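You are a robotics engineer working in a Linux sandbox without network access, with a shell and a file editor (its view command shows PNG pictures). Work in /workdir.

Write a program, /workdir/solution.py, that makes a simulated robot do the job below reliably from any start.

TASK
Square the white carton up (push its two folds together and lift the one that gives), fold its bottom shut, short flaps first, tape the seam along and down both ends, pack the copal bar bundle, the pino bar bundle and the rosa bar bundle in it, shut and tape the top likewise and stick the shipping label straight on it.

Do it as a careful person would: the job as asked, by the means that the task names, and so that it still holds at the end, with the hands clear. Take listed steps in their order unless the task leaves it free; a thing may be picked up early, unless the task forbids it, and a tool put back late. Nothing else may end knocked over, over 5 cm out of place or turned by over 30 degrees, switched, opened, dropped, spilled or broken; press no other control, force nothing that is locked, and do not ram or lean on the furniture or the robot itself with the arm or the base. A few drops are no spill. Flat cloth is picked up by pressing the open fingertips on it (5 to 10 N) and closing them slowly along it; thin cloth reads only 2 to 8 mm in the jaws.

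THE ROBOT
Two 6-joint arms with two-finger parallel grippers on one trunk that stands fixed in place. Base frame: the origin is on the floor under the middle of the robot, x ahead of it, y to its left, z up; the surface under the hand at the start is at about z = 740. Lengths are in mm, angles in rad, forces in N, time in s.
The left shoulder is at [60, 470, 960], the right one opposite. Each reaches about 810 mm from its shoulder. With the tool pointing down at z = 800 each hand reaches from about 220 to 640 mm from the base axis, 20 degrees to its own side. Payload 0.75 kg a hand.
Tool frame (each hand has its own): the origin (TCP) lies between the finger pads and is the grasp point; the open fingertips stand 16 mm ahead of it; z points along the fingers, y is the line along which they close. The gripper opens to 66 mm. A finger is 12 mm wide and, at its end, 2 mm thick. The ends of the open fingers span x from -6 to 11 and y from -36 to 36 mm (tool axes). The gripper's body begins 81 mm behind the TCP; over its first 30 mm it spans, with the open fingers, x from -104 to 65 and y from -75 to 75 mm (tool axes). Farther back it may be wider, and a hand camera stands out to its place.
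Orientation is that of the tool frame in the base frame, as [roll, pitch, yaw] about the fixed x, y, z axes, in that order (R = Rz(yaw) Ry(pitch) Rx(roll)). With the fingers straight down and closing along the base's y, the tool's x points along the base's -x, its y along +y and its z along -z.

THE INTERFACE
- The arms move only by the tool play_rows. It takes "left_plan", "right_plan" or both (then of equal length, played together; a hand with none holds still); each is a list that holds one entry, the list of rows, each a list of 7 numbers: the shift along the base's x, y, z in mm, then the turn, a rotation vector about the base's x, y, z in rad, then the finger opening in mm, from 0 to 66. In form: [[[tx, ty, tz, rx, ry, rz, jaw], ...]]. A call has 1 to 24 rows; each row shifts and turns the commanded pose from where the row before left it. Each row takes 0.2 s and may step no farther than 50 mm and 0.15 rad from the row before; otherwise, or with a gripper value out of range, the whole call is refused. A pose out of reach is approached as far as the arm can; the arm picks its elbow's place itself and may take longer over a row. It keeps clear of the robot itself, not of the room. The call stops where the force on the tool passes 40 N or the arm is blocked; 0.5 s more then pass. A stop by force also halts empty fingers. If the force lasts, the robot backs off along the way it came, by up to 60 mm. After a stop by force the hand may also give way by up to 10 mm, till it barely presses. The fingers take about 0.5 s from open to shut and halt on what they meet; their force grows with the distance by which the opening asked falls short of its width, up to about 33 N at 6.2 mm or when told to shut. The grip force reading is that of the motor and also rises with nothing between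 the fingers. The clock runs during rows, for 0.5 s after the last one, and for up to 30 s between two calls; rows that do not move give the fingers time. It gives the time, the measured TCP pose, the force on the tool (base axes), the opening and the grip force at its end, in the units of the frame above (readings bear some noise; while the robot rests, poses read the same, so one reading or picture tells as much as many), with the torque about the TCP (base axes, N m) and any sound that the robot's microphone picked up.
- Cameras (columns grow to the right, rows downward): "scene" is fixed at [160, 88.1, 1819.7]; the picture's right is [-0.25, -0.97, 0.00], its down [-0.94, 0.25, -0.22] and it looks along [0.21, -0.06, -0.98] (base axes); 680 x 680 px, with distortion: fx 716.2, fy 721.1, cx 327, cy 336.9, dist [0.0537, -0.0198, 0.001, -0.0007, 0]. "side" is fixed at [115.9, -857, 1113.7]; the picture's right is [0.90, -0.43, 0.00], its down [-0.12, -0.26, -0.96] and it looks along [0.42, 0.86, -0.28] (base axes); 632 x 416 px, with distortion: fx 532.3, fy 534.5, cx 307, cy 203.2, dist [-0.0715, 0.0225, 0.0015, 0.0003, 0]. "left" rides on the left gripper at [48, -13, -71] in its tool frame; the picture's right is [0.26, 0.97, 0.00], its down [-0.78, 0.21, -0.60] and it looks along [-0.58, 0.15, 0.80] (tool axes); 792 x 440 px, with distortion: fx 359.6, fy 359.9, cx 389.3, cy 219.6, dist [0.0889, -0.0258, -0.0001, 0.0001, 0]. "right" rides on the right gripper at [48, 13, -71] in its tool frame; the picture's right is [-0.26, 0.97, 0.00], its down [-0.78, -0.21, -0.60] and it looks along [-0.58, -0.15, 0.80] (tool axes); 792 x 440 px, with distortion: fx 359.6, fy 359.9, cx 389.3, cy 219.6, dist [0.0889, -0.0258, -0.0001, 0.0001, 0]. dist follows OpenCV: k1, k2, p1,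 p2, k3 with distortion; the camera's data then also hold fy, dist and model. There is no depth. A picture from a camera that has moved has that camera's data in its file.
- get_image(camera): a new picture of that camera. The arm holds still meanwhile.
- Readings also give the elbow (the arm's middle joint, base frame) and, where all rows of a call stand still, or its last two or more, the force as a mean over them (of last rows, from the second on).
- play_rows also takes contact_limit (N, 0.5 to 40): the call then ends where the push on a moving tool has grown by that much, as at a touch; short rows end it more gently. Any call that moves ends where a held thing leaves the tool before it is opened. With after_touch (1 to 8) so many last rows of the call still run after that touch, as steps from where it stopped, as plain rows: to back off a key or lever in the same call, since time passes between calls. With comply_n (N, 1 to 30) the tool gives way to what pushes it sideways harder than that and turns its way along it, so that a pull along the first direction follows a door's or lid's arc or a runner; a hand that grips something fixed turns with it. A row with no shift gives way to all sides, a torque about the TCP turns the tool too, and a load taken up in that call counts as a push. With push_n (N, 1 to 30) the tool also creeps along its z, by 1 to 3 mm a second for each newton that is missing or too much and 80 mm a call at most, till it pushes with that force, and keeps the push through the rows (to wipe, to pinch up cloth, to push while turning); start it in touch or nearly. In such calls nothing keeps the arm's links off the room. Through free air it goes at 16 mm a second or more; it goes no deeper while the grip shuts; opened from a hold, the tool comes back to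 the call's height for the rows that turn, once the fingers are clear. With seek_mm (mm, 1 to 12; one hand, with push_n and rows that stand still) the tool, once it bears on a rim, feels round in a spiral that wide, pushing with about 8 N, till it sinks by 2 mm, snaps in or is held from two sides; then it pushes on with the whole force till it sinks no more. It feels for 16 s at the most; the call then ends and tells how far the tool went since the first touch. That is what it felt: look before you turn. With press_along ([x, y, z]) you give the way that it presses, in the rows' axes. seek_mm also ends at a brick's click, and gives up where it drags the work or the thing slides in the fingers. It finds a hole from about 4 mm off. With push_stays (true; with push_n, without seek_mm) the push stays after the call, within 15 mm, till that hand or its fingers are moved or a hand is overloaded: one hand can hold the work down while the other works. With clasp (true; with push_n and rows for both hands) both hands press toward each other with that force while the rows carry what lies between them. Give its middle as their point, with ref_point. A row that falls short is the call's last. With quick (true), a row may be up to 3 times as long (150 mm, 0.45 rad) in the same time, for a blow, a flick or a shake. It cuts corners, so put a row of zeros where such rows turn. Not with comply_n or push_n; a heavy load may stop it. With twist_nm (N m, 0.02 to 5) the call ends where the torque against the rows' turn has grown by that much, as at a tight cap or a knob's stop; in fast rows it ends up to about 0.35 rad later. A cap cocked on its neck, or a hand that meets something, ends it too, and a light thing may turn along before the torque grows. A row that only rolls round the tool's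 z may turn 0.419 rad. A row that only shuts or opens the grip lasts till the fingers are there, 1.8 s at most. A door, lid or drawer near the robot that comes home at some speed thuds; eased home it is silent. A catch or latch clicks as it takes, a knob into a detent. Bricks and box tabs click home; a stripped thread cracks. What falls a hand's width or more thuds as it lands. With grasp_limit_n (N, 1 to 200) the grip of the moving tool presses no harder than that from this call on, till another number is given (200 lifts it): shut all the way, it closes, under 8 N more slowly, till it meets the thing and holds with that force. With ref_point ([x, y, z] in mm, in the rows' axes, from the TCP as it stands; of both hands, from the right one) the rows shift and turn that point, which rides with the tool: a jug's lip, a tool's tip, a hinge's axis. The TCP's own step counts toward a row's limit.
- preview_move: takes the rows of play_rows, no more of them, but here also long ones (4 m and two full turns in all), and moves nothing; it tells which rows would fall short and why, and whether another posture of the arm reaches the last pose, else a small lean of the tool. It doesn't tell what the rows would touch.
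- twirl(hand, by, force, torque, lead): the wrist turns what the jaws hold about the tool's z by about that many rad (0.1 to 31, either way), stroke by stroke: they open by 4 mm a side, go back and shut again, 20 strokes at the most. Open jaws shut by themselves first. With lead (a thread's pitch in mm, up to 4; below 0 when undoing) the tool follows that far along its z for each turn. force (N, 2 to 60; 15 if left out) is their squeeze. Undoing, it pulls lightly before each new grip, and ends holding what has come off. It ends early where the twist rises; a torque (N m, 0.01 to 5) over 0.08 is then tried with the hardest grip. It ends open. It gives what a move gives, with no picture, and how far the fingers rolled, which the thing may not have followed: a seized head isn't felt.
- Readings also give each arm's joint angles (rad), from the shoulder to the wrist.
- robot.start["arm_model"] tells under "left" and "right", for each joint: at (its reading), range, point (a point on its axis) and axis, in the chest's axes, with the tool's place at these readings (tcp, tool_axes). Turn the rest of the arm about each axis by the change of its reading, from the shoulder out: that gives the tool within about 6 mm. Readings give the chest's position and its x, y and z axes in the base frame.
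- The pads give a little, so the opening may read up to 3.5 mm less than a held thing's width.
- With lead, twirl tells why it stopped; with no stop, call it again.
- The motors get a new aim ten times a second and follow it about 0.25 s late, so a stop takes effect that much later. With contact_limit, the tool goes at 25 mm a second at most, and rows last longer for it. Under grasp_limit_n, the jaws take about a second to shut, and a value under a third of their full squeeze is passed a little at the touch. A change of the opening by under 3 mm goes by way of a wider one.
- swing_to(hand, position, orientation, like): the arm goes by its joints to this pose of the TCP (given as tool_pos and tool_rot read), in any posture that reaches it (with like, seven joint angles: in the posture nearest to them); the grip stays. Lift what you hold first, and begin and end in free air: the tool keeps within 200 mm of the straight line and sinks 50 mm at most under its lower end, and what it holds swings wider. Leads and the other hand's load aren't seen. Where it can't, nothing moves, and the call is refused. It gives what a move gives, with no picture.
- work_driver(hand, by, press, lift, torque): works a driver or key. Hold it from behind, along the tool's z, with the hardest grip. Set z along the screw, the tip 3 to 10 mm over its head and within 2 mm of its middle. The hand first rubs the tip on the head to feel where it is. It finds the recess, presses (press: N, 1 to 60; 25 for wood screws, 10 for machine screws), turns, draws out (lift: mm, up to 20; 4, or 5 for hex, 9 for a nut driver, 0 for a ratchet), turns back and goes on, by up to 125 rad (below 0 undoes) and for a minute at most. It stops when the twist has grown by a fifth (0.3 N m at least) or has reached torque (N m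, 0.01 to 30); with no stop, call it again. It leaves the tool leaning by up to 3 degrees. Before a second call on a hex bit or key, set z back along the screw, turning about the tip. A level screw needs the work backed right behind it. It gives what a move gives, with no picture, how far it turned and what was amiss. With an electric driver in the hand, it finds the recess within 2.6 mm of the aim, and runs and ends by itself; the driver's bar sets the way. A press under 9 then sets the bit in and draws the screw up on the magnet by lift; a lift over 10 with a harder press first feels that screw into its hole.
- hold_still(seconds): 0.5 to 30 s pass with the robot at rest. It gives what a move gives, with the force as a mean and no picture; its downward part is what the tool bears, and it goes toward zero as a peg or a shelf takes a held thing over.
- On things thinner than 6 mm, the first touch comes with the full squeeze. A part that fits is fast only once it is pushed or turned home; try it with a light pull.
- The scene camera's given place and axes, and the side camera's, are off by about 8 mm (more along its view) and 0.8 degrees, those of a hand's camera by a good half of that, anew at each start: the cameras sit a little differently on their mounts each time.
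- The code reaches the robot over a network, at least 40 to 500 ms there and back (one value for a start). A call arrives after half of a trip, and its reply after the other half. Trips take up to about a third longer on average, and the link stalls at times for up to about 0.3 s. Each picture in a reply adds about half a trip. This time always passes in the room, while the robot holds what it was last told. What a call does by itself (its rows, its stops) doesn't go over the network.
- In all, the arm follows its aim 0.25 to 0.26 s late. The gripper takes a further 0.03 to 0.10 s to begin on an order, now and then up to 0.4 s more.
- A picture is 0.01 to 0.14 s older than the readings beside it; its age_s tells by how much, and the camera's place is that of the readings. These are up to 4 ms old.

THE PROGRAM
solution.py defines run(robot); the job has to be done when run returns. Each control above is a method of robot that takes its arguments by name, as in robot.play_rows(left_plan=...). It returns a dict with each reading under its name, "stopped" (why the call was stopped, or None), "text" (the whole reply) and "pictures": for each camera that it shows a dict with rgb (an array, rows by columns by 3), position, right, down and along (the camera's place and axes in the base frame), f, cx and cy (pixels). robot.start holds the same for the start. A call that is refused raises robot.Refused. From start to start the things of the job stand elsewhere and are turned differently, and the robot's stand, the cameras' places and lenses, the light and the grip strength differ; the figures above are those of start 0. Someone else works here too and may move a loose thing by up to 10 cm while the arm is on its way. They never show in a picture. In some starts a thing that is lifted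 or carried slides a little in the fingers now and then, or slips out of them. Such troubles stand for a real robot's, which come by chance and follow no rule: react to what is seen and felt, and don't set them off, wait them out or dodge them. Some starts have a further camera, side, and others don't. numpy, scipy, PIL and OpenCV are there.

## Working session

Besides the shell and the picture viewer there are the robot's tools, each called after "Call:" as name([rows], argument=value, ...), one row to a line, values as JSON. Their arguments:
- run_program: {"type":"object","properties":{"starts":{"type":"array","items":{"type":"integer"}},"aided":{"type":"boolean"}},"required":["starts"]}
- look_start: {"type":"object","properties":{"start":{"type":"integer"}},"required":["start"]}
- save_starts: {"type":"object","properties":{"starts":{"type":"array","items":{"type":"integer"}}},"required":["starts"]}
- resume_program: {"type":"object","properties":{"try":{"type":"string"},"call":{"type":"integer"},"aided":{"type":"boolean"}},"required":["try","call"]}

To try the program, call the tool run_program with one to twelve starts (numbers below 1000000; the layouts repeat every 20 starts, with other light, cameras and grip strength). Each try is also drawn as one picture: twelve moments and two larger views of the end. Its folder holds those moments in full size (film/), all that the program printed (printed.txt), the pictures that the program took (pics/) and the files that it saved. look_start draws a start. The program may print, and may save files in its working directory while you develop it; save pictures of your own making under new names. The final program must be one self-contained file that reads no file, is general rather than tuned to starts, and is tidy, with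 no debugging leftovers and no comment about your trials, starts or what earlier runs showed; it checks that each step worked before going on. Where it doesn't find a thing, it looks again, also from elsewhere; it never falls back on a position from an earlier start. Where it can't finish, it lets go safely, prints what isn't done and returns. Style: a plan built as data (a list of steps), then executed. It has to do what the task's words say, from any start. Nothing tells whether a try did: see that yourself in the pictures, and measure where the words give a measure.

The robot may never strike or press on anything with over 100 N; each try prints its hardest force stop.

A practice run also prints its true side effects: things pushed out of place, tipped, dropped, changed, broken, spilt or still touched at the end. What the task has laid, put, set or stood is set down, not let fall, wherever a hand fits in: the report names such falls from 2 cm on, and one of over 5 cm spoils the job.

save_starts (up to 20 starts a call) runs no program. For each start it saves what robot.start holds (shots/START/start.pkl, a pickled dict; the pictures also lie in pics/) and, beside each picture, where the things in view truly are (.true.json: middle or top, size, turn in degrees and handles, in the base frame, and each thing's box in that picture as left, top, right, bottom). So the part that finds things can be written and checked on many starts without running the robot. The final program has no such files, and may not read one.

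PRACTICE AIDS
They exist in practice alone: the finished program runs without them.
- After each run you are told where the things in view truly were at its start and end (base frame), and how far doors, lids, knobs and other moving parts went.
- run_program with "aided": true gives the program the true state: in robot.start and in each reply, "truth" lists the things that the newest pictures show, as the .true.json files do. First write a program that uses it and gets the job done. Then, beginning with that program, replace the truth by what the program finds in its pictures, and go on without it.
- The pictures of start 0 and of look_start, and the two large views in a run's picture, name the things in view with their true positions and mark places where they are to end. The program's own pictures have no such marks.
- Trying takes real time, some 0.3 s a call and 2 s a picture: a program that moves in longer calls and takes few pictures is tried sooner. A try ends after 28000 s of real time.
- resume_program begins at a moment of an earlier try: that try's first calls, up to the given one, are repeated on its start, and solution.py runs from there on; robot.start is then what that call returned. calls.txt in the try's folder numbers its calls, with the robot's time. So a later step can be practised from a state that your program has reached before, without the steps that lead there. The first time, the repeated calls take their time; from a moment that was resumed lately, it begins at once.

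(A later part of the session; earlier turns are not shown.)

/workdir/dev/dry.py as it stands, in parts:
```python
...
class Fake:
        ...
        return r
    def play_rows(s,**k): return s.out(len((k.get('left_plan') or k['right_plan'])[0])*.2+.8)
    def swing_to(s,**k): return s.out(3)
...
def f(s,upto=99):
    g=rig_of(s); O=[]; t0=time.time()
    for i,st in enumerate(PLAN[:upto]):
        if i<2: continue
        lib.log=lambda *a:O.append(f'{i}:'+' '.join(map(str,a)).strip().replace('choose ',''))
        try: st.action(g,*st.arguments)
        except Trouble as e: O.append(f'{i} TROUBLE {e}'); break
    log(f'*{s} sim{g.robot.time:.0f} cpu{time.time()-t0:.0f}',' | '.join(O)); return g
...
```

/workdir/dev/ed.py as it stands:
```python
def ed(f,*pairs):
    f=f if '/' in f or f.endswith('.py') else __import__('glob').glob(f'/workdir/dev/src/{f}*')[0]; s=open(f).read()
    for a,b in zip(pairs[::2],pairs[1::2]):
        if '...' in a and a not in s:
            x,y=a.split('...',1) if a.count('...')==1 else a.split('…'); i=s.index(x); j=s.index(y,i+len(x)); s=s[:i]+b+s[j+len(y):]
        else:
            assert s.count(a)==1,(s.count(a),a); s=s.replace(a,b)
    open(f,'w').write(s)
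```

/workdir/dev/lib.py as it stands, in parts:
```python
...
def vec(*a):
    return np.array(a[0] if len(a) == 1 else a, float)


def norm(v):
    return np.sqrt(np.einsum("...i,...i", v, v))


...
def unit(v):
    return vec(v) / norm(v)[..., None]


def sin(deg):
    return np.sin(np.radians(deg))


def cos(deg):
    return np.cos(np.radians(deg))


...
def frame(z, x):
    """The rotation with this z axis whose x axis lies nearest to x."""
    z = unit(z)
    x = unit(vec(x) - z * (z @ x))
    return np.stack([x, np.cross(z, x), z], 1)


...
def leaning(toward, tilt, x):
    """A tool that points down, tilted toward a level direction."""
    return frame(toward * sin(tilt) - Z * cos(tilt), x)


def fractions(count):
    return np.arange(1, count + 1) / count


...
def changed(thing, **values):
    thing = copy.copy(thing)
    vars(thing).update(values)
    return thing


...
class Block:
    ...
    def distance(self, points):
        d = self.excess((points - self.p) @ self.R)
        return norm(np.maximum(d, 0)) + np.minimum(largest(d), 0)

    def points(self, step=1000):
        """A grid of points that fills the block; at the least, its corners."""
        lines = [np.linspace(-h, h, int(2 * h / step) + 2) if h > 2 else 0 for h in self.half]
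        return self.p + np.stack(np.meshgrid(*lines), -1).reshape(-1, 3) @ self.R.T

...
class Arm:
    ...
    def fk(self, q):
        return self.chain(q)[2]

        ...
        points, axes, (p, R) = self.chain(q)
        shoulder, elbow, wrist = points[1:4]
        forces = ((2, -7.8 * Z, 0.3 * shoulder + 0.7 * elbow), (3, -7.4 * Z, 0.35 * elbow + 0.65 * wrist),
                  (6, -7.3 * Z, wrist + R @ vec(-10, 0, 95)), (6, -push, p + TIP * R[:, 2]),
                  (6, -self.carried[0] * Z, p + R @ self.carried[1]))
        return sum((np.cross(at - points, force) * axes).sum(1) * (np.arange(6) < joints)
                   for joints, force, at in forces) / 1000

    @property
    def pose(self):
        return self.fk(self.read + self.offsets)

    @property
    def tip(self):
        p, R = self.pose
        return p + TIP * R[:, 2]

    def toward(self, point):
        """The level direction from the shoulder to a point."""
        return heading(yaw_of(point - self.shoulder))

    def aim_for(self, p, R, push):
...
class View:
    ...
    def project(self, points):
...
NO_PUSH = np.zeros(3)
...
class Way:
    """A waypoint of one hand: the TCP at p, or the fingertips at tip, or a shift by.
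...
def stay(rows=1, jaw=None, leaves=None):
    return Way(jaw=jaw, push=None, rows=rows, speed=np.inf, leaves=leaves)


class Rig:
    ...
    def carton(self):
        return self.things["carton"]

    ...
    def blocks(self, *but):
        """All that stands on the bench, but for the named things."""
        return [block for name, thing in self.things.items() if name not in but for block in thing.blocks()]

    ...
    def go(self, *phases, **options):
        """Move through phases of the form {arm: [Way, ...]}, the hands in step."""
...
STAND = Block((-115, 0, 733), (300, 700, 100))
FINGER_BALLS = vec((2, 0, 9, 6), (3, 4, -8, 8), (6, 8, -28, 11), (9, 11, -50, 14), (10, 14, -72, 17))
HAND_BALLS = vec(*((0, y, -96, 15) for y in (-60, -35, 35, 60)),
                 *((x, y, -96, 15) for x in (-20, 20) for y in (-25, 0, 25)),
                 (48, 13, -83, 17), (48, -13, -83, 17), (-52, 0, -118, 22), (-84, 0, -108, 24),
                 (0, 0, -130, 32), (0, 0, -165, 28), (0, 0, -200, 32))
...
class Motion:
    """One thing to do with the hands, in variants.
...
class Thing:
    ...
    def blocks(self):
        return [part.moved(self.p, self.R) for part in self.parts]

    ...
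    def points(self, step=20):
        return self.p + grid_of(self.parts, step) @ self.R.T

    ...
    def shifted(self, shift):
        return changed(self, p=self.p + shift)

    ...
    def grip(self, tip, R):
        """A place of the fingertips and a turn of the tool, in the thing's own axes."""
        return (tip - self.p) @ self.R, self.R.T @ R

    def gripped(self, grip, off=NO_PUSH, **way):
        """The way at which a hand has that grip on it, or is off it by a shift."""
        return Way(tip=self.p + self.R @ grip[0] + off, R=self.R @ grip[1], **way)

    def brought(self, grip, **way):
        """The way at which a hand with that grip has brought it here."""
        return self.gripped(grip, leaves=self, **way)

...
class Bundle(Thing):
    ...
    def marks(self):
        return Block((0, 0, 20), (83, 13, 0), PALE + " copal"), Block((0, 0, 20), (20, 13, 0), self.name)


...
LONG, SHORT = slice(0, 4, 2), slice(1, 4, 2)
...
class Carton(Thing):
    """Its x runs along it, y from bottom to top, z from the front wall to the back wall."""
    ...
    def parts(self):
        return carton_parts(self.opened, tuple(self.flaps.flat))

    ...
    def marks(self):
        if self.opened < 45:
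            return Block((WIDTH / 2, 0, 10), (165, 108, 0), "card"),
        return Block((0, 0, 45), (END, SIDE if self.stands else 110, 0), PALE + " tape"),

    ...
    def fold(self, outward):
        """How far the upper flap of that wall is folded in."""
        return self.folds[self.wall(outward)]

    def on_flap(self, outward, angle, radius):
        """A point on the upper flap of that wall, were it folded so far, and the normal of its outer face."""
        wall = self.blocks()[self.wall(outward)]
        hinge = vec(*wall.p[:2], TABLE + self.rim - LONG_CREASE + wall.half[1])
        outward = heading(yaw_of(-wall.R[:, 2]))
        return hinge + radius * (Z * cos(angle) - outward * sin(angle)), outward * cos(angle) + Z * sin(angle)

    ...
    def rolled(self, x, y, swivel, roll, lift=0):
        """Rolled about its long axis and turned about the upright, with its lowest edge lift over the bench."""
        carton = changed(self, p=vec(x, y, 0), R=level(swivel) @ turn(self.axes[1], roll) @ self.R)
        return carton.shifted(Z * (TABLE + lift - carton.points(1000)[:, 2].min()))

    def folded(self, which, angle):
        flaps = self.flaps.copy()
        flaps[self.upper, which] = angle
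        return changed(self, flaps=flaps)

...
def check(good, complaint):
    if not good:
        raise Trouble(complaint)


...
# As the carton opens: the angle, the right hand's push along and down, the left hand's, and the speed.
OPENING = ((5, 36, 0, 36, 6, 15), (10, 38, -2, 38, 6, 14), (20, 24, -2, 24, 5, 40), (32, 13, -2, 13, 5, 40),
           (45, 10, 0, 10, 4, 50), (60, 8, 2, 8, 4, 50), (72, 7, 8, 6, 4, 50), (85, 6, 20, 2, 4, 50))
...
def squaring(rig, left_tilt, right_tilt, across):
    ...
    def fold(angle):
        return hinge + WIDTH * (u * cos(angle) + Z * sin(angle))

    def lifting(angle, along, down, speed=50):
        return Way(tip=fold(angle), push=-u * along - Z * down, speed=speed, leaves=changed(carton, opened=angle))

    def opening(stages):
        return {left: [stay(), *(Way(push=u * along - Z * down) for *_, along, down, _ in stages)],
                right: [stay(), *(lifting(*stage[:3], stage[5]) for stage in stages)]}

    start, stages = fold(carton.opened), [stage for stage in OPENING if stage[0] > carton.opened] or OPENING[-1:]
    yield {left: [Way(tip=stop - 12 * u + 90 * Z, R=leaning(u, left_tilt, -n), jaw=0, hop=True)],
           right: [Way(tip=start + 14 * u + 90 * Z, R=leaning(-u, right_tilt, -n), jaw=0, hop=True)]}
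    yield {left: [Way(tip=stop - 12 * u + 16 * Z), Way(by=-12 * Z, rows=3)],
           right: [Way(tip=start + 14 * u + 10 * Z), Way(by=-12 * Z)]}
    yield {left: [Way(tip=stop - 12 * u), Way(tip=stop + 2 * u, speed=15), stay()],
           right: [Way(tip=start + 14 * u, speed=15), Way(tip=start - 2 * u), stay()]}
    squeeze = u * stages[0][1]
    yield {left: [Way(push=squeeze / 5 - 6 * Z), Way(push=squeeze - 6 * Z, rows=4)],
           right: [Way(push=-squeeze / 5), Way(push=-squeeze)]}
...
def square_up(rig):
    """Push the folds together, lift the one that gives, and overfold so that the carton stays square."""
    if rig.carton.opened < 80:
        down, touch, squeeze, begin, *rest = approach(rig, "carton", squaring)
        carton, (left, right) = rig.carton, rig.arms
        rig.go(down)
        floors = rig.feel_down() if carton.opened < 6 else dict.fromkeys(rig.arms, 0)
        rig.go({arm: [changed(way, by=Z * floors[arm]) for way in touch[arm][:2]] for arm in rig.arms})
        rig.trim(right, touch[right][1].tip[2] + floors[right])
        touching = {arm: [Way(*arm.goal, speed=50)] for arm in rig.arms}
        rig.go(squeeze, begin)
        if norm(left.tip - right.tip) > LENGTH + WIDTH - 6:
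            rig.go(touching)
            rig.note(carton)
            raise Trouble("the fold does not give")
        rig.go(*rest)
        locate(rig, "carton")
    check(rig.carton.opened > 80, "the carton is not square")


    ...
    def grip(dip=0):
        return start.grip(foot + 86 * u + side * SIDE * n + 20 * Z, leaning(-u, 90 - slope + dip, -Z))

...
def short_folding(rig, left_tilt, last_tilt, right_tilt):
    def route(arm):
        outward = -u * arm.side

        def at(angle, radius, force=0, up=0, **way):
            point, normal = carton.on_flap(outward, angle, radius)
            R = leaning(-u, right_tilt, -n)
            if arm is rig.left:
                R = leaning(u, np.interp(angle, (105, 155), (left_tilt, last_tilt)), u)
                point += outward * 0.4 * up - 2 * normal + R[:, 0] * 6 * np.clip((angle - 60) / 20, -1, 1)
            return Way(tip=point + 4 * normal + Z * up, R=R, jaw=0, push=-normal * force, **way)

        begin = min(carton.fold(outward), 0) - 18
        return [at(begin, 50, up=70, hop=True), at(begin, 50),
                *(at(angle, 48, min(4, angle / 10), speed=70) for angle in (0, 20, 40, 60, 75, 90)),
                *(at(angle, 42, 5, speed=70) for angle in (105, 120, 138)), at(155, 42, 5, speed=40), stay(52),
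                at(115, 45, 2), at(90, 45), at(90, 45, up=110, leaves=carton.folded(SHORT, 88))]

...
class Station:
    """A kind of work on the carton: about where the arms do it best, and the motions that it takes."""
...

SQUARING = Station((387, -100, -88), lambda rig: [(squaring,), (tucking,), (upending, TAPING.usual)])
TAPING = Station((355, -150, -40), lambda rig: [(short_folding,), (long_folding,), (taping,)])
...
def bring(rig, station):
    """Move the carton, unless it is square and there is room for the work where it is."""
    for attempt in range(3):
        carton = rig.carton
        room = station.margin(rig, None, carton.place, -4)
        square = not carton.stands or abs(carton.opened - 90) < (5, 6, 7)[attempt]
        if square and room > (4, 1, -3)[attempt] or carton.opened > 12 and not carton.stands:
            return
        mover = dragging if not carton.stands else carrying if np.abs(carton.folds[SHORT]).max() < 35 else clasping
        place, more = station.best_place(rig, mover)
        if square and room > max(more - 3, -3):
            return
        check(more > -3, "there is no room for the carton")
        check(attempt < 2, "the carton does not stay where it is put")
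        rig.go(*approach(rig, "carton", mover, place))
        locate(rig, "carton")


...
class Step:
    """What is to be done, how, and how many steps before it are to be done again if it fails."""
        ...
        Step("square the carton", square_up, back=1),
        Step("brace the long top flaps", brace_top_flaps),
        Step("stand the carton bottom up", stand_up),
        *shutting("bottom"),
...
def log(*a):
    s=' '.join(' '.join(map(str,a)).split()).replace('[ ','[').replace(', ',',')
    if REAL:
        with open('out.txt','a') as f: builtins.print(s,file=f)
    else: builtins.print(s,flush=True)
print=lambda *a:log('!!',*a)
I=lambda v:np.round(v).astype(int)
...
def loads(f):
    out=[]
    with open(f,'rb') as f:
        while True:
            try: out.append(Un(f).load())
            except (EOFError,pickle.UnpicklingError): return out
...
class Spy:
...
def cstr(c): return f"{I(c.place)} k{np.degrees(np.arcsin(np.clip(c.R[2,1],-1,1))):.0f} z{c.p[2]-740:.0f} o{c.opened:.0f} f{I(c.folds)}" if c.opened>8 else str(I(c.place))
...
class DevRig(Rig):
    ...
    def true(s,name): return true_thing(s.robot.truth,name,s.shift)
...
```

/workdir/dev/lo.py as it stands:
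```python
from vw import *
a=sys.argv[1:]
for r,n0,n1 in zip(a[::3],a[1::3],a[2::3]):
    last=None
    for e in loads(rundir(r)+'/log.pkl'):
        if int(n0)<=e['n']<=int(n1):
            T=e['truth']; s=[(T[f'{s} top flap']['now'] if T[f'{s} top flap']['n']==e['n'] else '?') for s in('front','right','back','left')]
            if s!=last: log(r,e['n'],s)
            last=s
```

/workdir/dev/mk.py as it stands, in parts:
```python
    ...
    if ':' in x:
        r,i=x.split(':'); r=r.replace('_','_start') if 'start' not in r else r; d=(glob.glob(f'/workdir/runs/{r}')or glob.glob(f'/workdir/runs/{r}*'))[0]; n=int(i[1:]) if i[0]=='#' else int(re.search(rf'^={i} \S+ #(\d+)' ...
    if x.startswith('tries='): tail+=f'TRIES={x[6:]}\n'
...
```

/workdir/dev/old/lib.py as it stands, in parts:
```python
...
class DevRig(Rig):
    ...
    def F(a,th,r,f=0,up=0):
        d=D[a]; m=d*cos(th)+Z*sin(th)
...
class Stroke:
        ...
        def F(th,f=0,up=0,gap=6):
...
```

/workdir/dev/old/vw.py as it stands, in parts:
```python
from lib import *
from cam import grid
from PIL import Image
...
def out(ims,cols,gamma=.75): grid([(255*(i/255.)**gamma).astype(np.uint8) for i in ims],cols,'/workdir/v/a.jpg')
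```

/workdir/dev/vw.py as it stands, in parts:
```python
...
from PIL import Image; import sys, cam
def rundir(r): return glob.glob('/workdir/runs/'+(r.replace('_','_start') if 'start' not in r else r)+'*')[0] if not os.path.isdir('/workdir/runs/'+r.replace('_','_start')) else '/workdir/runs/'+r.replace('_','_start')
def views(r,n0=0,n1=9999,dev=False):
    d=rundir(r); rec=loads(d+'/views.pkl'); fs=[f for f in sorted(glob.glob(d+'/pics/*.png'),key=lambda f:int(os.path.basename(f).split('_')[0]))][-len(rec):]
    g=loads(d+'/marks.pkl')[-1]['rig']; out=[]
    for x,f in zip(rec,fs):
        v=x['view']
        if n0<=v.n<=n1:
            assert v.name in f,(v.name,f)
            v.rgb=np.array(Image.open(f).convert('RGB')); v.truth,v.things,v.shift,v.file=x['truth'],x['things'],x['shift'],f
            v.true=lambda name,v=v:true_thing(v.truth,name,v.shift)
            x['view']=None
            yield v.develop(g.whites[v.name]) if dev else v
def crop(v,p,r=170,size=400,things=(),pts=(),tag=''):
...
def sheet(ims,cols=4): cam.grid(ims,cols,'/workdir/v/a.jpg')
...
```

```bash
cd /workdir/dev; export OMP_NUM_THREADS=1; for s in 41 45; do ./p 064_start$s 150 | grep -A7 "^=25" | head -24; done;  python3 lo.py 066_50 116 145 066_51 194 236 066_56 146 186
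```

```text
=25 fold_long_flaps #409 694s [370 -171 -47] k90 z50 o90 f[-47 80 -50 92]
sc #420 [350 -176 -59] k90 z51 o88 f[90 90 90 90] s[6,6] moved[-20 -6 -12] err[-1 1 1 0 0 46 2 33 -2] BAD
=26 take_gun #420 718s [350 -177 -59] k90 z50 o88 f[44 88 57 92]
=27 tape_seam #430 738s [349 -177 -59] k90 z50 o88 f[44 88 57 92]
plan tape the seam (0,-45,48) m-24 r.reach[77]q2=1.3
!! Could not tape the top: there is no room to tape the seam.
sc #447 [336 -184 -57] k90 z51 o88 f[41 85 59 90] s[7,7] moved[-14 -7 2] err[-1 1 0 0 0 -3 -1 42 -2] BAD
=23 bring #447 767s [337 -185 -57] k90 z50 o88 f[44 86 17 92]
--
=25 fold_long_flaps #447 767s
sc #457 [325 -193 -55] k90 z51 o88 f[90 90 90 90] s[7,7] moved[-12 -8 3]
=26 take_gun #457 789s [326 -195 -54] k90 z50 o88 f[90 90 90 92]
=27 tape_seam #467 808s
grip gun #474 meant[46 -1 -19]/49.4/-0.1 seen[42 -1 -21]/50.2/-0.4 true[42 -3 -18]/50.1/-0.7 s[6] w21.8 roller
heard #475 {'rip': 1}
heard #476 {'rip': 2}
heard #479 {'rip': 3}
=25 fold_long_flaps #420 854s [369 -154 -41] k90 z50 o91 f[-48 81 -49 92]
sc #431 [409 -118 -45] k90 z51 o92 f[90 90 90 90] s[2,9] moved[40 35 -5] err[0 2 1 0 0 109 2 16 -2] BAD
=26 take_gun #431 882s [408 -120 -45] k90 z50 o92 f[-19 88 74 92]
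=27 tape_seam #442 911s [406 -120 -45] k90 z50 o92 f[-20 88 75 92]
grip gun #450 meant[48 3 -20]/48.3/0.1 seen[46 3 -20]/48.1/-0.2 true[47 2 -19]/48.1/-1.3 s[6] w21.8 roller
=28 return_gun #459 960s [452 -30 -124] k90 z50 o92 f[-24 85 51 92]
=29 check_tape #467 979s [563 -83 -60] k90 z50 o92 f[-7 85 51 92]
sc #475 [563 -82 -60] k89 z51 o92 f[-7 83 87 91] s[0,8] moved[155 38 -15] err[0 1 1 0 0 0 -2 36 -1] BAD
066_50 117 [0.2,0.1,0.0,1.2]
066_50 118 [3.1,0.1,0.0,'?']
066_50 119 [1.5,0.1,-0.1,'?']
066_50 128 ['?',0.1,'?',1.2]
066_50 135 [1.4,0.1,'?',1.2]
066_50 136 [1.3,0.1,'?',1.2]
066_50 137 [1.3,0.1,-0.0,'?']
066_50 143 ['?',0.1,-0.0,1.2]
066_50 144 ['?',0.1,'?',1.2]
066_50 145 [0.8,0.1,'?',1.2]
066_51 195 [0.1,-0.0,0.0,1.2]
066_51 196 [4.0,-0.0,0.0,'?']
066_51 197 [0.6,-0.0,0.1,'?']
066_51 206 [0.6,-0.0,'?',-1.4]
066_51 214 [0.6,-0.0,'?',-1.3]
066_51 215 [0.6,-0.0,0.0,'?']
066_51 222 ['?',-0.0,0.0,-1.3]
066_51 224 [0.7,-0.0,'?',-1.3]
066_51 227 [0.6,-0.0,'?',-1.3]
066_51 228 [0.6,-0.0,0.0,'?']
066_56 147 [0.1,-0.0,0.0,1.3]
066_56 148 [8.2,-0.0,0.0,'?']
066_56 149 [5.2,0.0,0.1,'?']
066_56 158 [5.2,0.0,'?',1.3]
066_56 167 [5.2,0.0,0.1,'?']
066_56 173 ['?',0.0,0.1,1.3]
066_56 174 [5.2,0.0,'?',1.3]
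066_56 175 [5.6,0.0,'?',1.3]
066_56 178 [5.3,0.0,'?',1.3]
066_56 179 [5.3,0.0,0.2,'?']
```

```bash
cd /workdir/dev; export OMP_NUM_THREADS=1; cat > up.py <<'E'
from vw import *
import re
for d in sorted(glob.glob('/workdir/runs/'+sys.argv[1]+'*')):
  if not os.path.exists(d+'/out.txt'): continue
  g=loads(d+'/marks.pkl')[-1]['rig']; L=loads(d+'/log.pkl')
  for n0,n1 in re.findall(r'stand_up #(\d+)[^=]*?#(\d+)',open(d+'/out.txt').read()):
    for e in [e for e in L if e['n']>int(n1)][:int(os.environ.get('N',3))]:
        g.robot=Spy.__new__(Spy); g.robot.truth=T=e['truth']; c=g.true('carton'); a=e['arms'][1]; tip,R=c.grip(a.tip,a.pose[1]); P=c.blocks()[8].points(); P=P[np.argsort((P-c.p)@c.R[:,1])[-2:]]; P=P[np.argsort((P-c.p)@c.R[:,0])]
        log(d[-11:].replace('start',''),e['n'],len(e['args'].get('right_plan',[[]])[0]),cstr(c).split(' f')[0],'tip',I(tip),f'slant{np.degrees(np.arctan2(R[1,2],-R[2,2])):.0f} skew{np.degrees(R[0,2]):.0f} w{a.width:.1f}','F',I(a.force),'edge',I(P[:,2]-740),'ft',c.flaps[1,0],'rb',c.flaps[0,1])
E
python3 up.py 064; python3 up.py 066
```

```text
064_41 113 1 [387 -123 -114] k-0 z69 o91 tip [102 -121 136] slant28 skew-0 w35.8 F [1 -1 0] edge [2 2] ft 0.1 rb -0.0
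064_41 114 24 [410 -123 -110] k-0 z69 o91 tip [50 -138 134] slant-13 skew-22 w0.0 F [2 3 0] edge [2 2] ft 0.1 rb -0.0
064_41 115 17 [410 -123 -110] k-0 z69 o91 tip [102 -129 223] slant14 skew-50 w30.1 F [-1 1 -2] edge [2 2] ft 0.1 rb -0.0
064_41 155 1 [410 -123 -110] k-0 z69 o91 tip [103 -130 130] slant35 skew-0 w36.0 F [0 2 1] edge [2 2] ft 0.1 rb -0.0
064_41 156 24 [392 -161 16] k-52 z126 o86 tip [109 -103 -4] slant34 skew-2 w2.3 F [2 2 4] edge [2 2] ft 8.0 rb 1.7
064_41 157 17 [382 -180 -21] k-90 z114 o86 tip [126 -183 39] slant35 skew-5 w30.2 F [0 0 -2] edge [1 1] ft -0.3 rb -1.1
064_42 107 1 [389 -174 -87] k-0 z69 o91 tip [102 -130 128] slant34 skew-0 w36.0 F [0 0 -3] edge [2 2] ft 0.1 rb 0.0
064_42 108 24 [395 -181 -155] k-51 z125 o86 tip [106 -102 -1] slant33 skew-1 w2.4 F [2 2 4] edge [2 2] ft 9.2 rb 1.1
064_42 109 17 [399 -177 -23] k-90 z114 o87 tip [114 -183 40] slant36 skew-4 w29.6 F [0 1 -2] edge [1 1] ft -0.3 rb 0.6
064_43 162 1 [382 -154 -88] k0 z69 o91 tip [102 -128 128] slant35 skew0 w36.0 F [-1 -3 -1] edge [2 2] ft 0.2 rb -0.0
064_43 163 24 [381 -175 -156] k-52 z127 o87 tip [107 -101 -5] slant33 skew-2 w2.4 F [3 2 4] edge [2 2] ft 7.0 rb 1.4
064_43 164 17 [380 -180 -22] k-90 z114 o87 tip [121 -183 40] slant35 skew-4 w29.7 F [0 1 -2] edge [1 1] ft -0.3 rb 0.0
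064_44 113 1 [390 -118 -88] k0 z69 o91 tip [104 -132 128] slant35 skew0 w35.3 F [0 2 -1] edge [2 2] ft 0.1 rb -0.0
064_44 114 24 [386 -159 -154] k-52 z125 o85 tip [111 -105 -7] slant33 skew-2 w2.4 F [3 2 3] edge [2 2] ft 8.8 rb 2.7
064_44 115 17 [381 -189 -20] k-90 z114 o86 tip [128 -185 27] slant35 skew-5 w30.4 F [0 0 -2] edge [1 1] ft 4.7 rb -0.3
064_45 127 1 [389 -124 -86] k-0 z69 o92 tip [104 -128 127] slant35 skew-0 w36.0 F [-1 -3 -1] edge [2 2] ft 0.1 rb -0.1
064_45 128 24 [383 -161 -155] k-52 z125 o85 tip [109 -103 -3] slant33 skew-2 w2.3 F [3 1 5] edge [-5 -5] ft 0.1 rb 1.5
064_45 129 17 [375 -187 -20] k-90 z114 o88 tip [122 -183 27] slant35 skew-5 w30.4 F [0 1 -3] edge [1 1] ft 0.1 rb -1.0
066_50 117 1 [387 -133 -95] k-0 z69 o88 tip [108 -130 127] slant35 skew-0 w35.9 F [-1 1 1] edge [2 2] ft 0.2 rb -0.0
066_50 118 24 [358 -150 -153] k-53 z130 o88 tip [108 -101 -6] slant34 skew-1 w2.3 F [3 2 1] edge [2 2] ft 3.1 rb 1.4
066_50 119 18 [343 -149 -12] k-90 z114 o88 tip [121 -193 38] slant35 skew-4 w30.2 F [1 1 -2] edge [1 1] ft 1.5 rb -0.3
066_51 153 1 [355 -119 -94] k0 z69 o86 tip [109 -122 135] slant28 skew0 w35.9 F [-1 -2 -1] edge [2 2] ft 0.1 rb -0.0
066_51 154 24 [373 -119 -88] k0 z69 o85 tip [-4 -127 140] slant-8 skew-24 w0.0 F [2 2 0] edge [2 2] ft 0.1 rb 0.5
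066_51 155 18 [373 -119 -88] k-0 z69 o85 tip [21 -115 232] slant41 skew-45 w30.0 F [0 0 -2] edge [2 2] ft 0.1 rb 0.5
066_51 195 1 [373 -119 -88] k0 z69 o85 tip [110 -128 129] slant35 skew1 w36.0 F [0 -3 0] edge [2 2] ft 0.1 rb 0.5
066_51 196 24 [377 -139 -152] k-53 z130 o85 tip [107 -105 -6] slant34 skew-2 w2.5 F [3 3 2] edge [2 2] ft 4.0 rb 2.9
066_51 197 18 [385 -148 -17] k-90 z114 o84 tip [129 -193 29] slant35 skew-7 w30.5 F [0 0 -2] edge [1 1] ft 0.6 rb 0.0
066_56 147 1 [386 -196 -107] k0 z69 o81 tip [115 -123 131] slant28 skew0 w36.0 F [-1 -1 0] edge [2 2] ft 0.1 rb -0.0
066_56 148 24 [366 -202 17] k-50 z125 o86 tip [111 -112 -4] slant24 skew-1 w2.2 F [3 1 3] edge [2 2] ft 8.2 rb -0.9
066_56 149 18 [356 -177 -23] k-90 z114 o90 tip [117 -186 45] slant28 skew-1 w30.4 F [-1 1 -2] edge [1 1] ft 5.2 rb -0.3
```

```bash
cd /workdir/dev; export OMP_NUM_THREADS=1; cat > t1.py <<'E'
from vw import *
C=[]
for r in '066_50','066_51','066_56','064_43':
  for v in views(r,34):
    if v.name=='scene': continue
    for a,(q,w) in v.postures.items():
        if a.name==v.name: continue
        p,R=a.fk(q+a.offsets); c=p-40*R[:,2]; px=v.project(c); d=unit(c-v.p)
        if d@v.R[:,2]>0.7 and 70<px[0]<v.rgb.shape[1]-70 and 70<px[1]<v.rgb.shape[0]-70:
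            for k in 0,1: C.append((k,abs(d@R[:,k])**8*v.K[0,0]/norm(c-v.p),v,p,R,w))
    C=sorted([c for c in C if c[0]==1],key=lambda c:-c[1])[:3]+sorted([c for c in C if c[0]==0],key=lambda c:-c[1])[:1]
ims=[]
for k,s,v,p,R,w in C:
    sg=np.sign((v.p-p)@R[:,1])
    pts=[(p+R@(vec(x,sg*w/2,z) if k else vec(0,x,z)),(255,0,0) if x>0 else (0,255,0) if x==0 else (0,100,255)) for x in range(-40,41,20) for z in range(16,-100,-20)]
    ims.append(crop(v,p-40*R[:,2],85,420,pts=pts,tag=f'{k} w{w:.0f}'))
sheet(ims,2)
E
python3 t1.py
```

```text
(no output)
```

View /workdir/v/a.jpg

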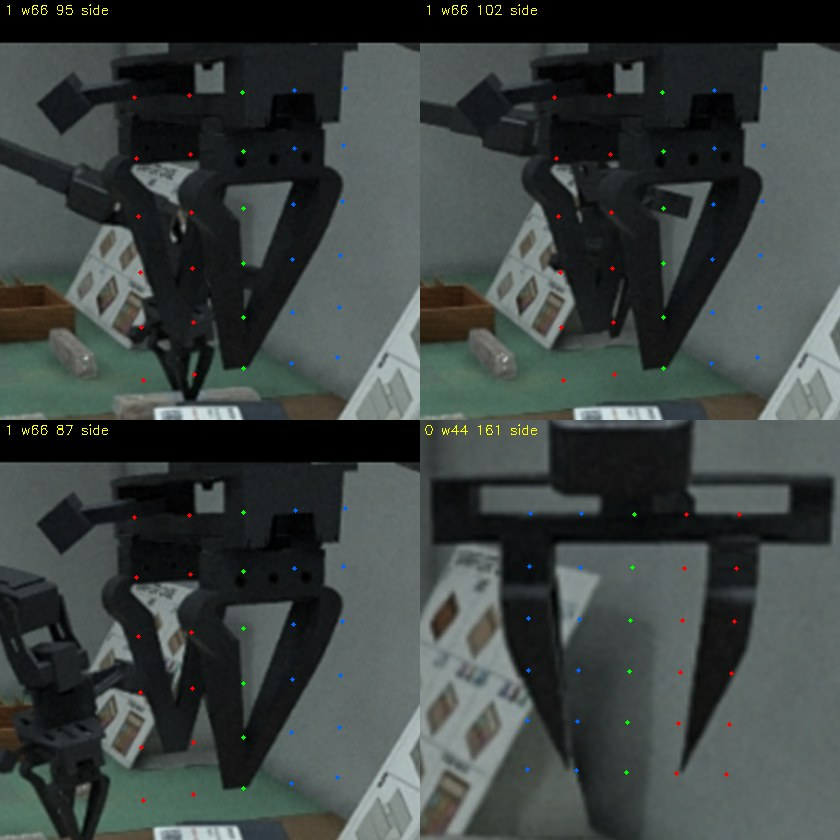

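```bash
cd /workdir/dev; export OMP_NUM_THREADS=1
cat > t1.py <<'E'
from ed import ed
ed('35','FINGER_BALLS = vec((2, 0, 9, 6), (3, 4, -8, 8), (6, 8, -28, 11), (9, 11, -50, 14), (10, 14, -72, 17))',
'''FINGER_BALLS = vec((2, 0, 9, 6), (3, 4, -8, 8), (4, 8, -28, 11), (11, 11, -50, 13), (0, 12, -72, 14),
                   (-7, 4, -8, 8), (-16, 8, -28, 10), (-26, 11, -50, 13))''')
ed('60','''@Motion("tuck a flap in"...def stand_up(rig):''','''@Motion("stand the carton up", (0, -15, 15, -30, 30), (0, 25, -25), (0, -30, 30), (40, 37, 35))
def upending(rig, place, swivel, ahead, aside, slant):
    lying = changed(rig.carton, opened=max(rig.carton.opened, 80))
    start = lying.shifted(6 * lying.R[:, 1])   # the finger's flank meets the upper flap and sets the grip's depth
    grip = start.parts[5].p + (0, 1.1 * slant - 64, -4), frame(vec(0, sin(slant), -cos(slant)), -Y)
    shift = place + (ahead, aside, swivel - 180) - start.place
    path = [start.rolled(*(start.p[:2] + t * shift[:2]), t * shift[2], -90 * t, 2 + 9 * t) for t in fractions(10)]
    before, after = (carton.R @ grip[1][:, 2] for carton in (start, path[-1]))
    yield {rig.right: [lying.gripped(grip, 70 * Z - 75 * before, jaw=36, hop=True)]}
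    yield {rig.right: [lying.gripped(grip, -75 * before), lying.gripped(grip, -8 * before, speed=90),
                       start.gripped(grip, speed=30), stay(), stay(3, jaw=0),
                       *(carton.brought(grip) for carton in path), path[-1].shifted(-10 * Z).brought(grip, rows=2),
                       stay(3, jaw=30), path[-1].gripped(grip, 10 * Z - 60 * after), Way(by=50 * Z)]}


def stand_up(rig):''',
'OPENING = ((5, 36, 0, 36, 6, 15), (10, 38, -2, 38, 6, 14), (20, 24, -2, 24, 5, 40),','OPENING = ((5, 28, 0, 28, 6, 15), (10, 29, -2, 29, 6, 14), (20, 22, -2, 22, 5, 40),',
'''    start, stages = fold(carton.opened), [stage for stage in OPENING if stage[0] > carton.opened] or OPENING[-1:]
''','''    opened = Carton.opened if carton.flat else carton.opened
    start, stages = fold(opened), [stage for stage in OPENING if stage[0] > opened] or OPENING[-1:]
''','''if carton.opened < 6 else dict''','if carton.flat else dict',
'''        rig.go(squeeze, begin)
''','''        rig.go(squeeze)
        check(norm(right.pose[0] - right.goal[0]) < 15, "the finger slips over the fold")
        rig.go(begin)
''')
ed('40','''    @property
    def stands(self):''','''    @property
    def flat(self):
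        return self.opened < 7

    @property
    def stands(self):''')
ed('70','(tucking,), ','','''        Step("brace the long top flaps", brace_top_flaps),
''','','carton.opened > 12 and not carton.stands','not (carton.flat or carton.stands)','dragging if not carton.stands','dragging if carton.flat')
ed('65','''@Motion("fold the short flaps", (25, 30), (8, 12, 16), (5, 10, 0))...        begin = min''','''@Motion("fold the short flaps", (25, 30), (10, 14, 18), (5, 10, 0))
def short_folding(rig, left_tilt, last_tilt, right_tilt):
    def route(arm):
        outward = -u * arm.side

        def at(angle, radius, force=0, up=0, **way):
            point, normal = carton.on_flap(outward, angle, radius)
            R = leaning(-u, right_tilt, -n)
            if arm is rig.left:   # its fingers' straight flank faces the flap
                R = leaning(u, np.interp(angle, (105, 155), (left_tilt, last_tilt)), -u)
                point += outward * 0.4 * up - 2 * normal - R[:, 0] * np.interp(angle, (40, 80), (-3, 8))
            return Way(tip=point + 4 * normal + Z * up, R=R, jaw=0, push=-normal * force, **way)

        begin = min''','at(angle, 42, 5, speed=70) for angle in (105, 120, 138)), at(155, 42, 5, speed=40)','at(angle, 47, 6, speed=70) for angle in (105, 120, 138)), at(155, 47, 6, speed=40)')
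E
python3 t1.py; ./mk.py; cat > pen.py <<'E'
# pen.py layout: how near the fingers' flanks and the hand come to the carton in each motion
from dry import *
D=np.arange(14,82,4.); FM=vec([[x,y,16-d] for d in D for x in np.linspace(max(-3-.53*d,-39) if d<74 else -32,8+.12*d if not 58<d<74 else 24,6) for y in (0,min(2+.39*d,23))])
PN='fw rw bw lw fb rb bb lb ft rt bt lt'.split(); seen=set(); V=Motion.variant
def variant(s,g,*a):
    o=V(s,g,*a); key=(s.purpose,g.carton.upper,a[:1] if a and isinstance(a[0],(str,Arm)) else 0)
    if key in seen or g.carton.flat and 'square' not in s.purpose: return o
    seen.add(key); c=g.carton; st={arm:(*arm.goal,arm.jaw,NO_PUSH) for arm in g.arms}; hits={}; i=0
    for ph in s.phases(g,*a,*o):
        for ways in itertools.zip_longest(*ph.values(),fillvalue=stay()):
            for w in ways:
                if w.leaves and w.leaves.name=='carton': c=w.leaves
            for arm,w in zip(ph,ways):
                p,R,j,_=st[arm]=w.after(*st[arm]); j=max(j,33*('bundle' in s.purpose and 'part' not in s.purpose)); F=FM+(0,j/2,0); F=np.r_[np.c_[np.r_[F,F*(1,-1,1)],np.zeros(2*len(F))],HAND_BALLS]
                for k,b in zip(PN,c.blocks()):
                    d=b.distance(p+F[:,:3]@R.T)-F[:,3]
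                    if d.min()<3: hits.setdefault(arm.name[0]+'.'+k,[]).append((i,d.min(),F[d<max(d.min()+.3,0),:3][np.argmin(F[d<max(d.min()+.3,0),2])]))
            i+=1
    builtins.print(s.purpose,o,'up',g.carton.upper,*[f"\n    {k} ways{v[0][0]}-{v[-1][0]} d{min(x[1] for x in v):.0f} at{I(min(v,key=lambda x:x[1])[2])}" for k,v in hits.items()])
    return o
Motion.variant=variant; f(int(sys.argv[1]))
E
python3 pen.py 25
```

```text
23 05:04
square the carton (33, 25, -15) up 0 
    l.lw ways16-17 d-1 at[-10  -7   2]
look at the bench (210, 1070, 0) up 0
look at the bench (210, 1070, 0) up 0
stand the carton up (15, 25, -30, 35) up 0 
    r.bb ways2-17 d-1 at[-36  23 -46] 
    r.rb ways5-16 d-2 at[-21   0 -34]
carry the carton by its short flaps (45, 0, 1, 1) up 0 
    l.fb ways1-14 d-2 at[-19 -22 -30] 
    l.rb ways3-13 d-2 at[-16   0 -22] 
    r.lb ways3-13 d-2 at[-13   0  -2]
fold the short flaps (30, 14, 5) up 0 
    l.rb ways2-14 d-12 at[  0 -60 -96] 
    r.lb ways2-12 d-17 at[-20 -25 -96] 
    l.fb ways9-12 d-9 at[  0  60 -96] 
    l.bb ways9-12 d-9 at[  0 -60 -96] 
    r.bb ways9-12 d0 at[ 48  13 -83] 
    r.fb ways10-12 d-4 at[ -84    0 -108] 
    r.lw ways11-12 d-0 at[-25 -18 -26]
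fold the long flaps (-35, 30, 35) up 0 
    r.bb ways3-11 d-2 at[-36  23 -46] 
    l.fb ways6-13 d-14 at[ 48  13 -83]
take the tape gun (0, 0.7) up 0
tape the seam (0, -60, 48) up 0
lay the tape gun back (0, 1) up 0
slide the carton (33, 43) up 0
turn the carton over (-30, 26, -1) up 0 
    r.lt ways5-32 d-2 at[-17  -8 -10] 
    r.bt ways7-30 d-2 at[-15   0  -6]
carry the carton by a long flap (20, -1) up 1 
    l.ft ways3-10 d-2 at[11  0 -6]
look at the bench (210, 1070, 0) up 1
look at the bench (210, 1070, 0) up 1
spread a long flap (30, 75, 0) up 1 
    l.bt ways2-9 d-1 at[11 11 -6]
spread a long flap (30, 0, 0) up 1 
    r.ft ways1-9 d-1 at[-17   0 -10]
move a bundle (20, 0, 0, 10) up 1
move a bundle (28, 20, 0, 30) up 1
part the bundles (20,) up 1
move a bundle (28, 20, 0, 10) up 1
carry the carton by its short flaps (35, 0, 1, -1) up 1 
    l.rt ways3-11 d-2 at[-21   0 -18] 
    r.lt ways3-11 d-2 at[-10   0   2]
fold the short flaps (30, 10, 10) up 1 
    l.rt ways2-14 d-7 at[  0 -60 -96] 
    r.lt ways2-13 d-14 at[-20 -25 -96] 
    r.lw ways11-12 d-1 at[-23 -17 -22]
fold the long flaps (-35, 30, 35) up 1 
    l.bt ways1-3 d-1 at[ 6 27 -2] 
    r.ft ways2-3 d-2 at[-5 11 -6]
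take the tape gun (0, 0.7) up 1
tape the seam (0, -60, 48) up 1
lay the tape gun back (0, 1) up 1
stick the label on (0, 58, 1) up 1
*25 sim717 cpu10 3:lay [600 170 25] m19 0s | 4:lay [400 275 0] m12 0s | 5:work [387 -100 -88] m11 0s | 7:work [355 -150 -40] m10 0s | 8:work [355 -150 -40] m10 0s | 15:work [350 -110 -62] m11 0s | 16:work [329 -100 -62] m6 6s | 23:work [355 -150 -40] m12 0s
```

```bash
cd /workdir/dev; export OMP_NUM_THREADS=1; cat > t1.py <<'E'
from ed import ed
ed('60','(0, -30, 30), (40, 37, 35))','(0, -30, 30), (38, 35))')
ed('65','''        def at(angle, radius, force=0, up=0, **way):
...leaves=carton.folded(SHORT, 88))]''','''        def at(angle, force=0, up=0, **way):
            depth = 21 if arm is rig.left else 36   # any deeper, the hand would meet the long flaps
            point, normal = carton.on_flap(outward, angle, depth / max(-cos(angle), depth / 47))
            R = leaning(-u, right_tilt, -n)
            if arm is rig.left:   # its fingers' straight flank faces the flap
                R = leaning(u, np.interp(angle, (90, 138), (left_tilt, last_tilt)), -u)
                point += outward * 0.4 * up - 2 * normal - R[:, 0] * np.interp(angle, (40, 80), (-3, 8))
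            return Way(tip=point + 4 * normal + Z * up, R=R, jaw=0, push=-normal * force, **way)

        begin = min(carton.fold(outward), 0) - 22
        return [at(begin, up=70, hop=True), at(begin),
                *(at(angle, min(5, angle / 12), speed=70) for angle in (0, 20, 40, 60, 75, 90, 105, 120)),
                at(138, 7, speed=40), at(155, 9, speed=30), stay(52),
                at(115, 2), at(90), at(90, up=110, leaves=carton.folded(SHORT, 88))]''','folds[SHORT].min() > 76','folds[SHORT].min() > 80')
ed('70','Station((387, -100, -88)','Station((395, -100, -84)')
E
python3 t1.py; ./mk.py; ./vw.py 066_50 167 171 066_50 180 183 n=gun o=t r=190 s=400 z=0 cols=3
```

```text
23 05:04
```

View /workdir/v/a.jpg

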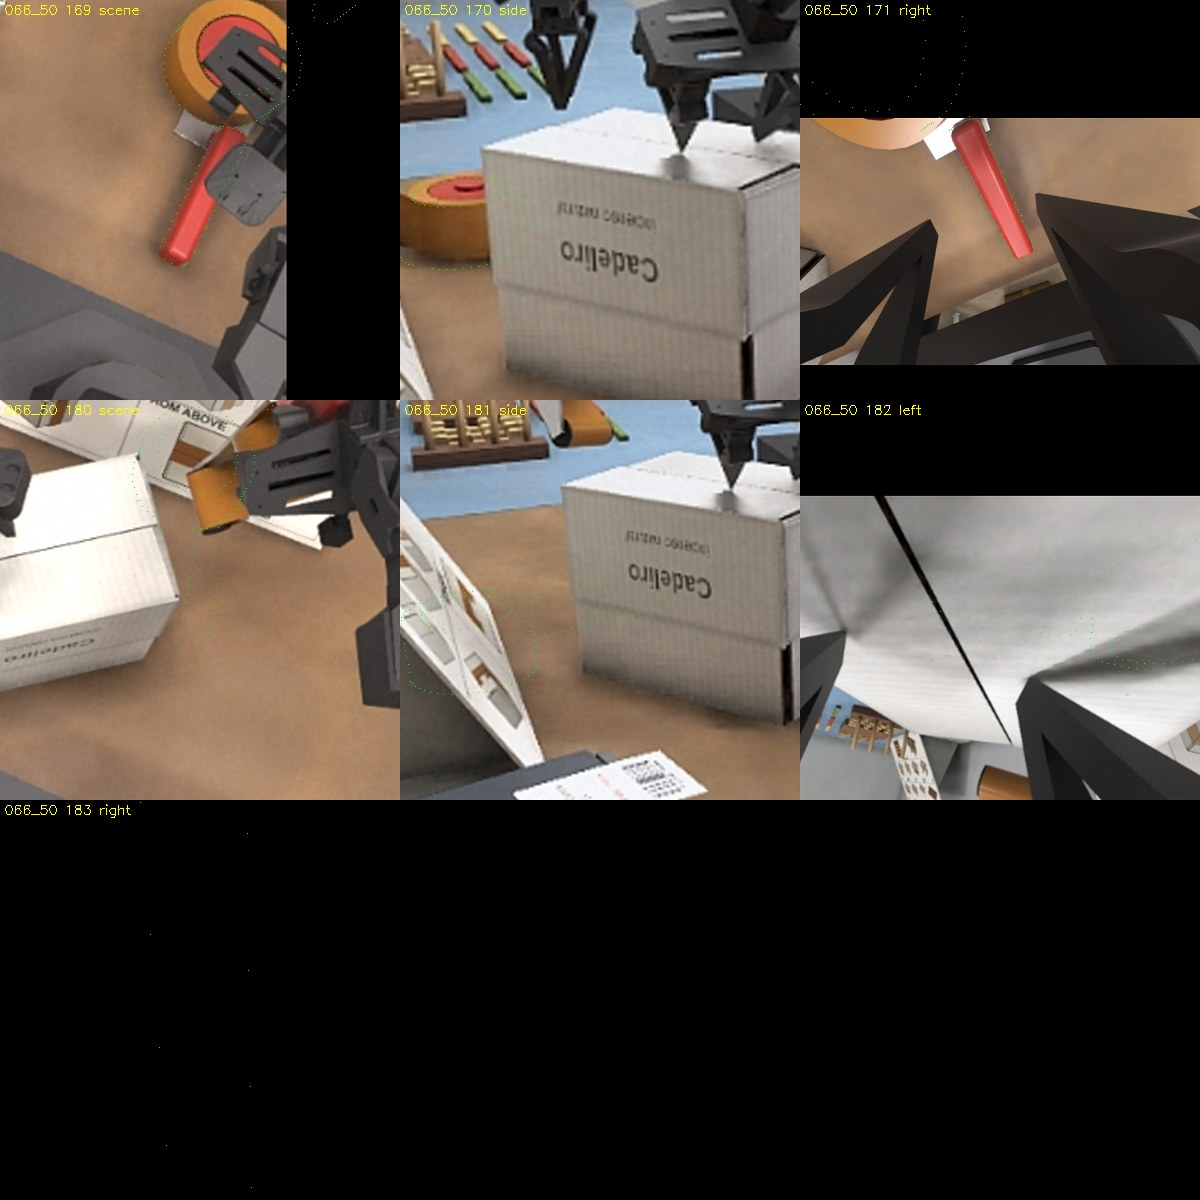

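```bash
cd /workdir/dev; export OMP_NUM_THREADS=1; cat gl.py; python3 gl.py 066_50 | cut -c1-200
```

```text
# gl.py RUN_start n0 n1 : gun's true pose in the box frame per call
from vw import *
def show(r,n0,n1):
    d=rundir(r); g=loads(d+'/marks.pkl')[-1]['rig']
    for e in loads(d+'/log.pkl'):
        if n0<=e['n']<=n1:
            g.left,g.right=g.arms=e['arms']; g.robot=Spy.__new__(Spy); g.robot.truth=e['truth']; c=g.true('carton'); foot,u,n=c.axes; h=gun_truth(g); R=g.right
            G=Gun('gun').held(R.tip,R.pose[1],h); F=vec(-u,n,Z); o=foot+Z*(c.rim+2); t=e['truth']['red tape gun']
            goal=Gun('gun').held(R.goal[0]+TIP*R.goal[1][:,2],R.goal[1],h)
            log(e['n'],f"{e['time']:.0f}s",'age',e['n']-t['n'],'hold',gstr(h),'roller',I(F@(G.p+G.R@G.roller-o)),'lean',f"{np.degrees(np.arcsin(G.R[:,0]@u)):.0f}",'goal',I(F@(goal.p+goal.R@G.roller-o)),'F',I(F@R.force),'push',I(F@R.push),'w',R.width,'| L',I(F@(g.left.tip-o)),I(F@g.left.force),cstr(c),e['heard'].count('rip'),'snap'*('snap' in e['heard']))
a=sys.argv[1:]
for r,n0,n1 in zip(a[::3],a[1::3],a[2::3]): show(r,int(n0),int(n1))
```

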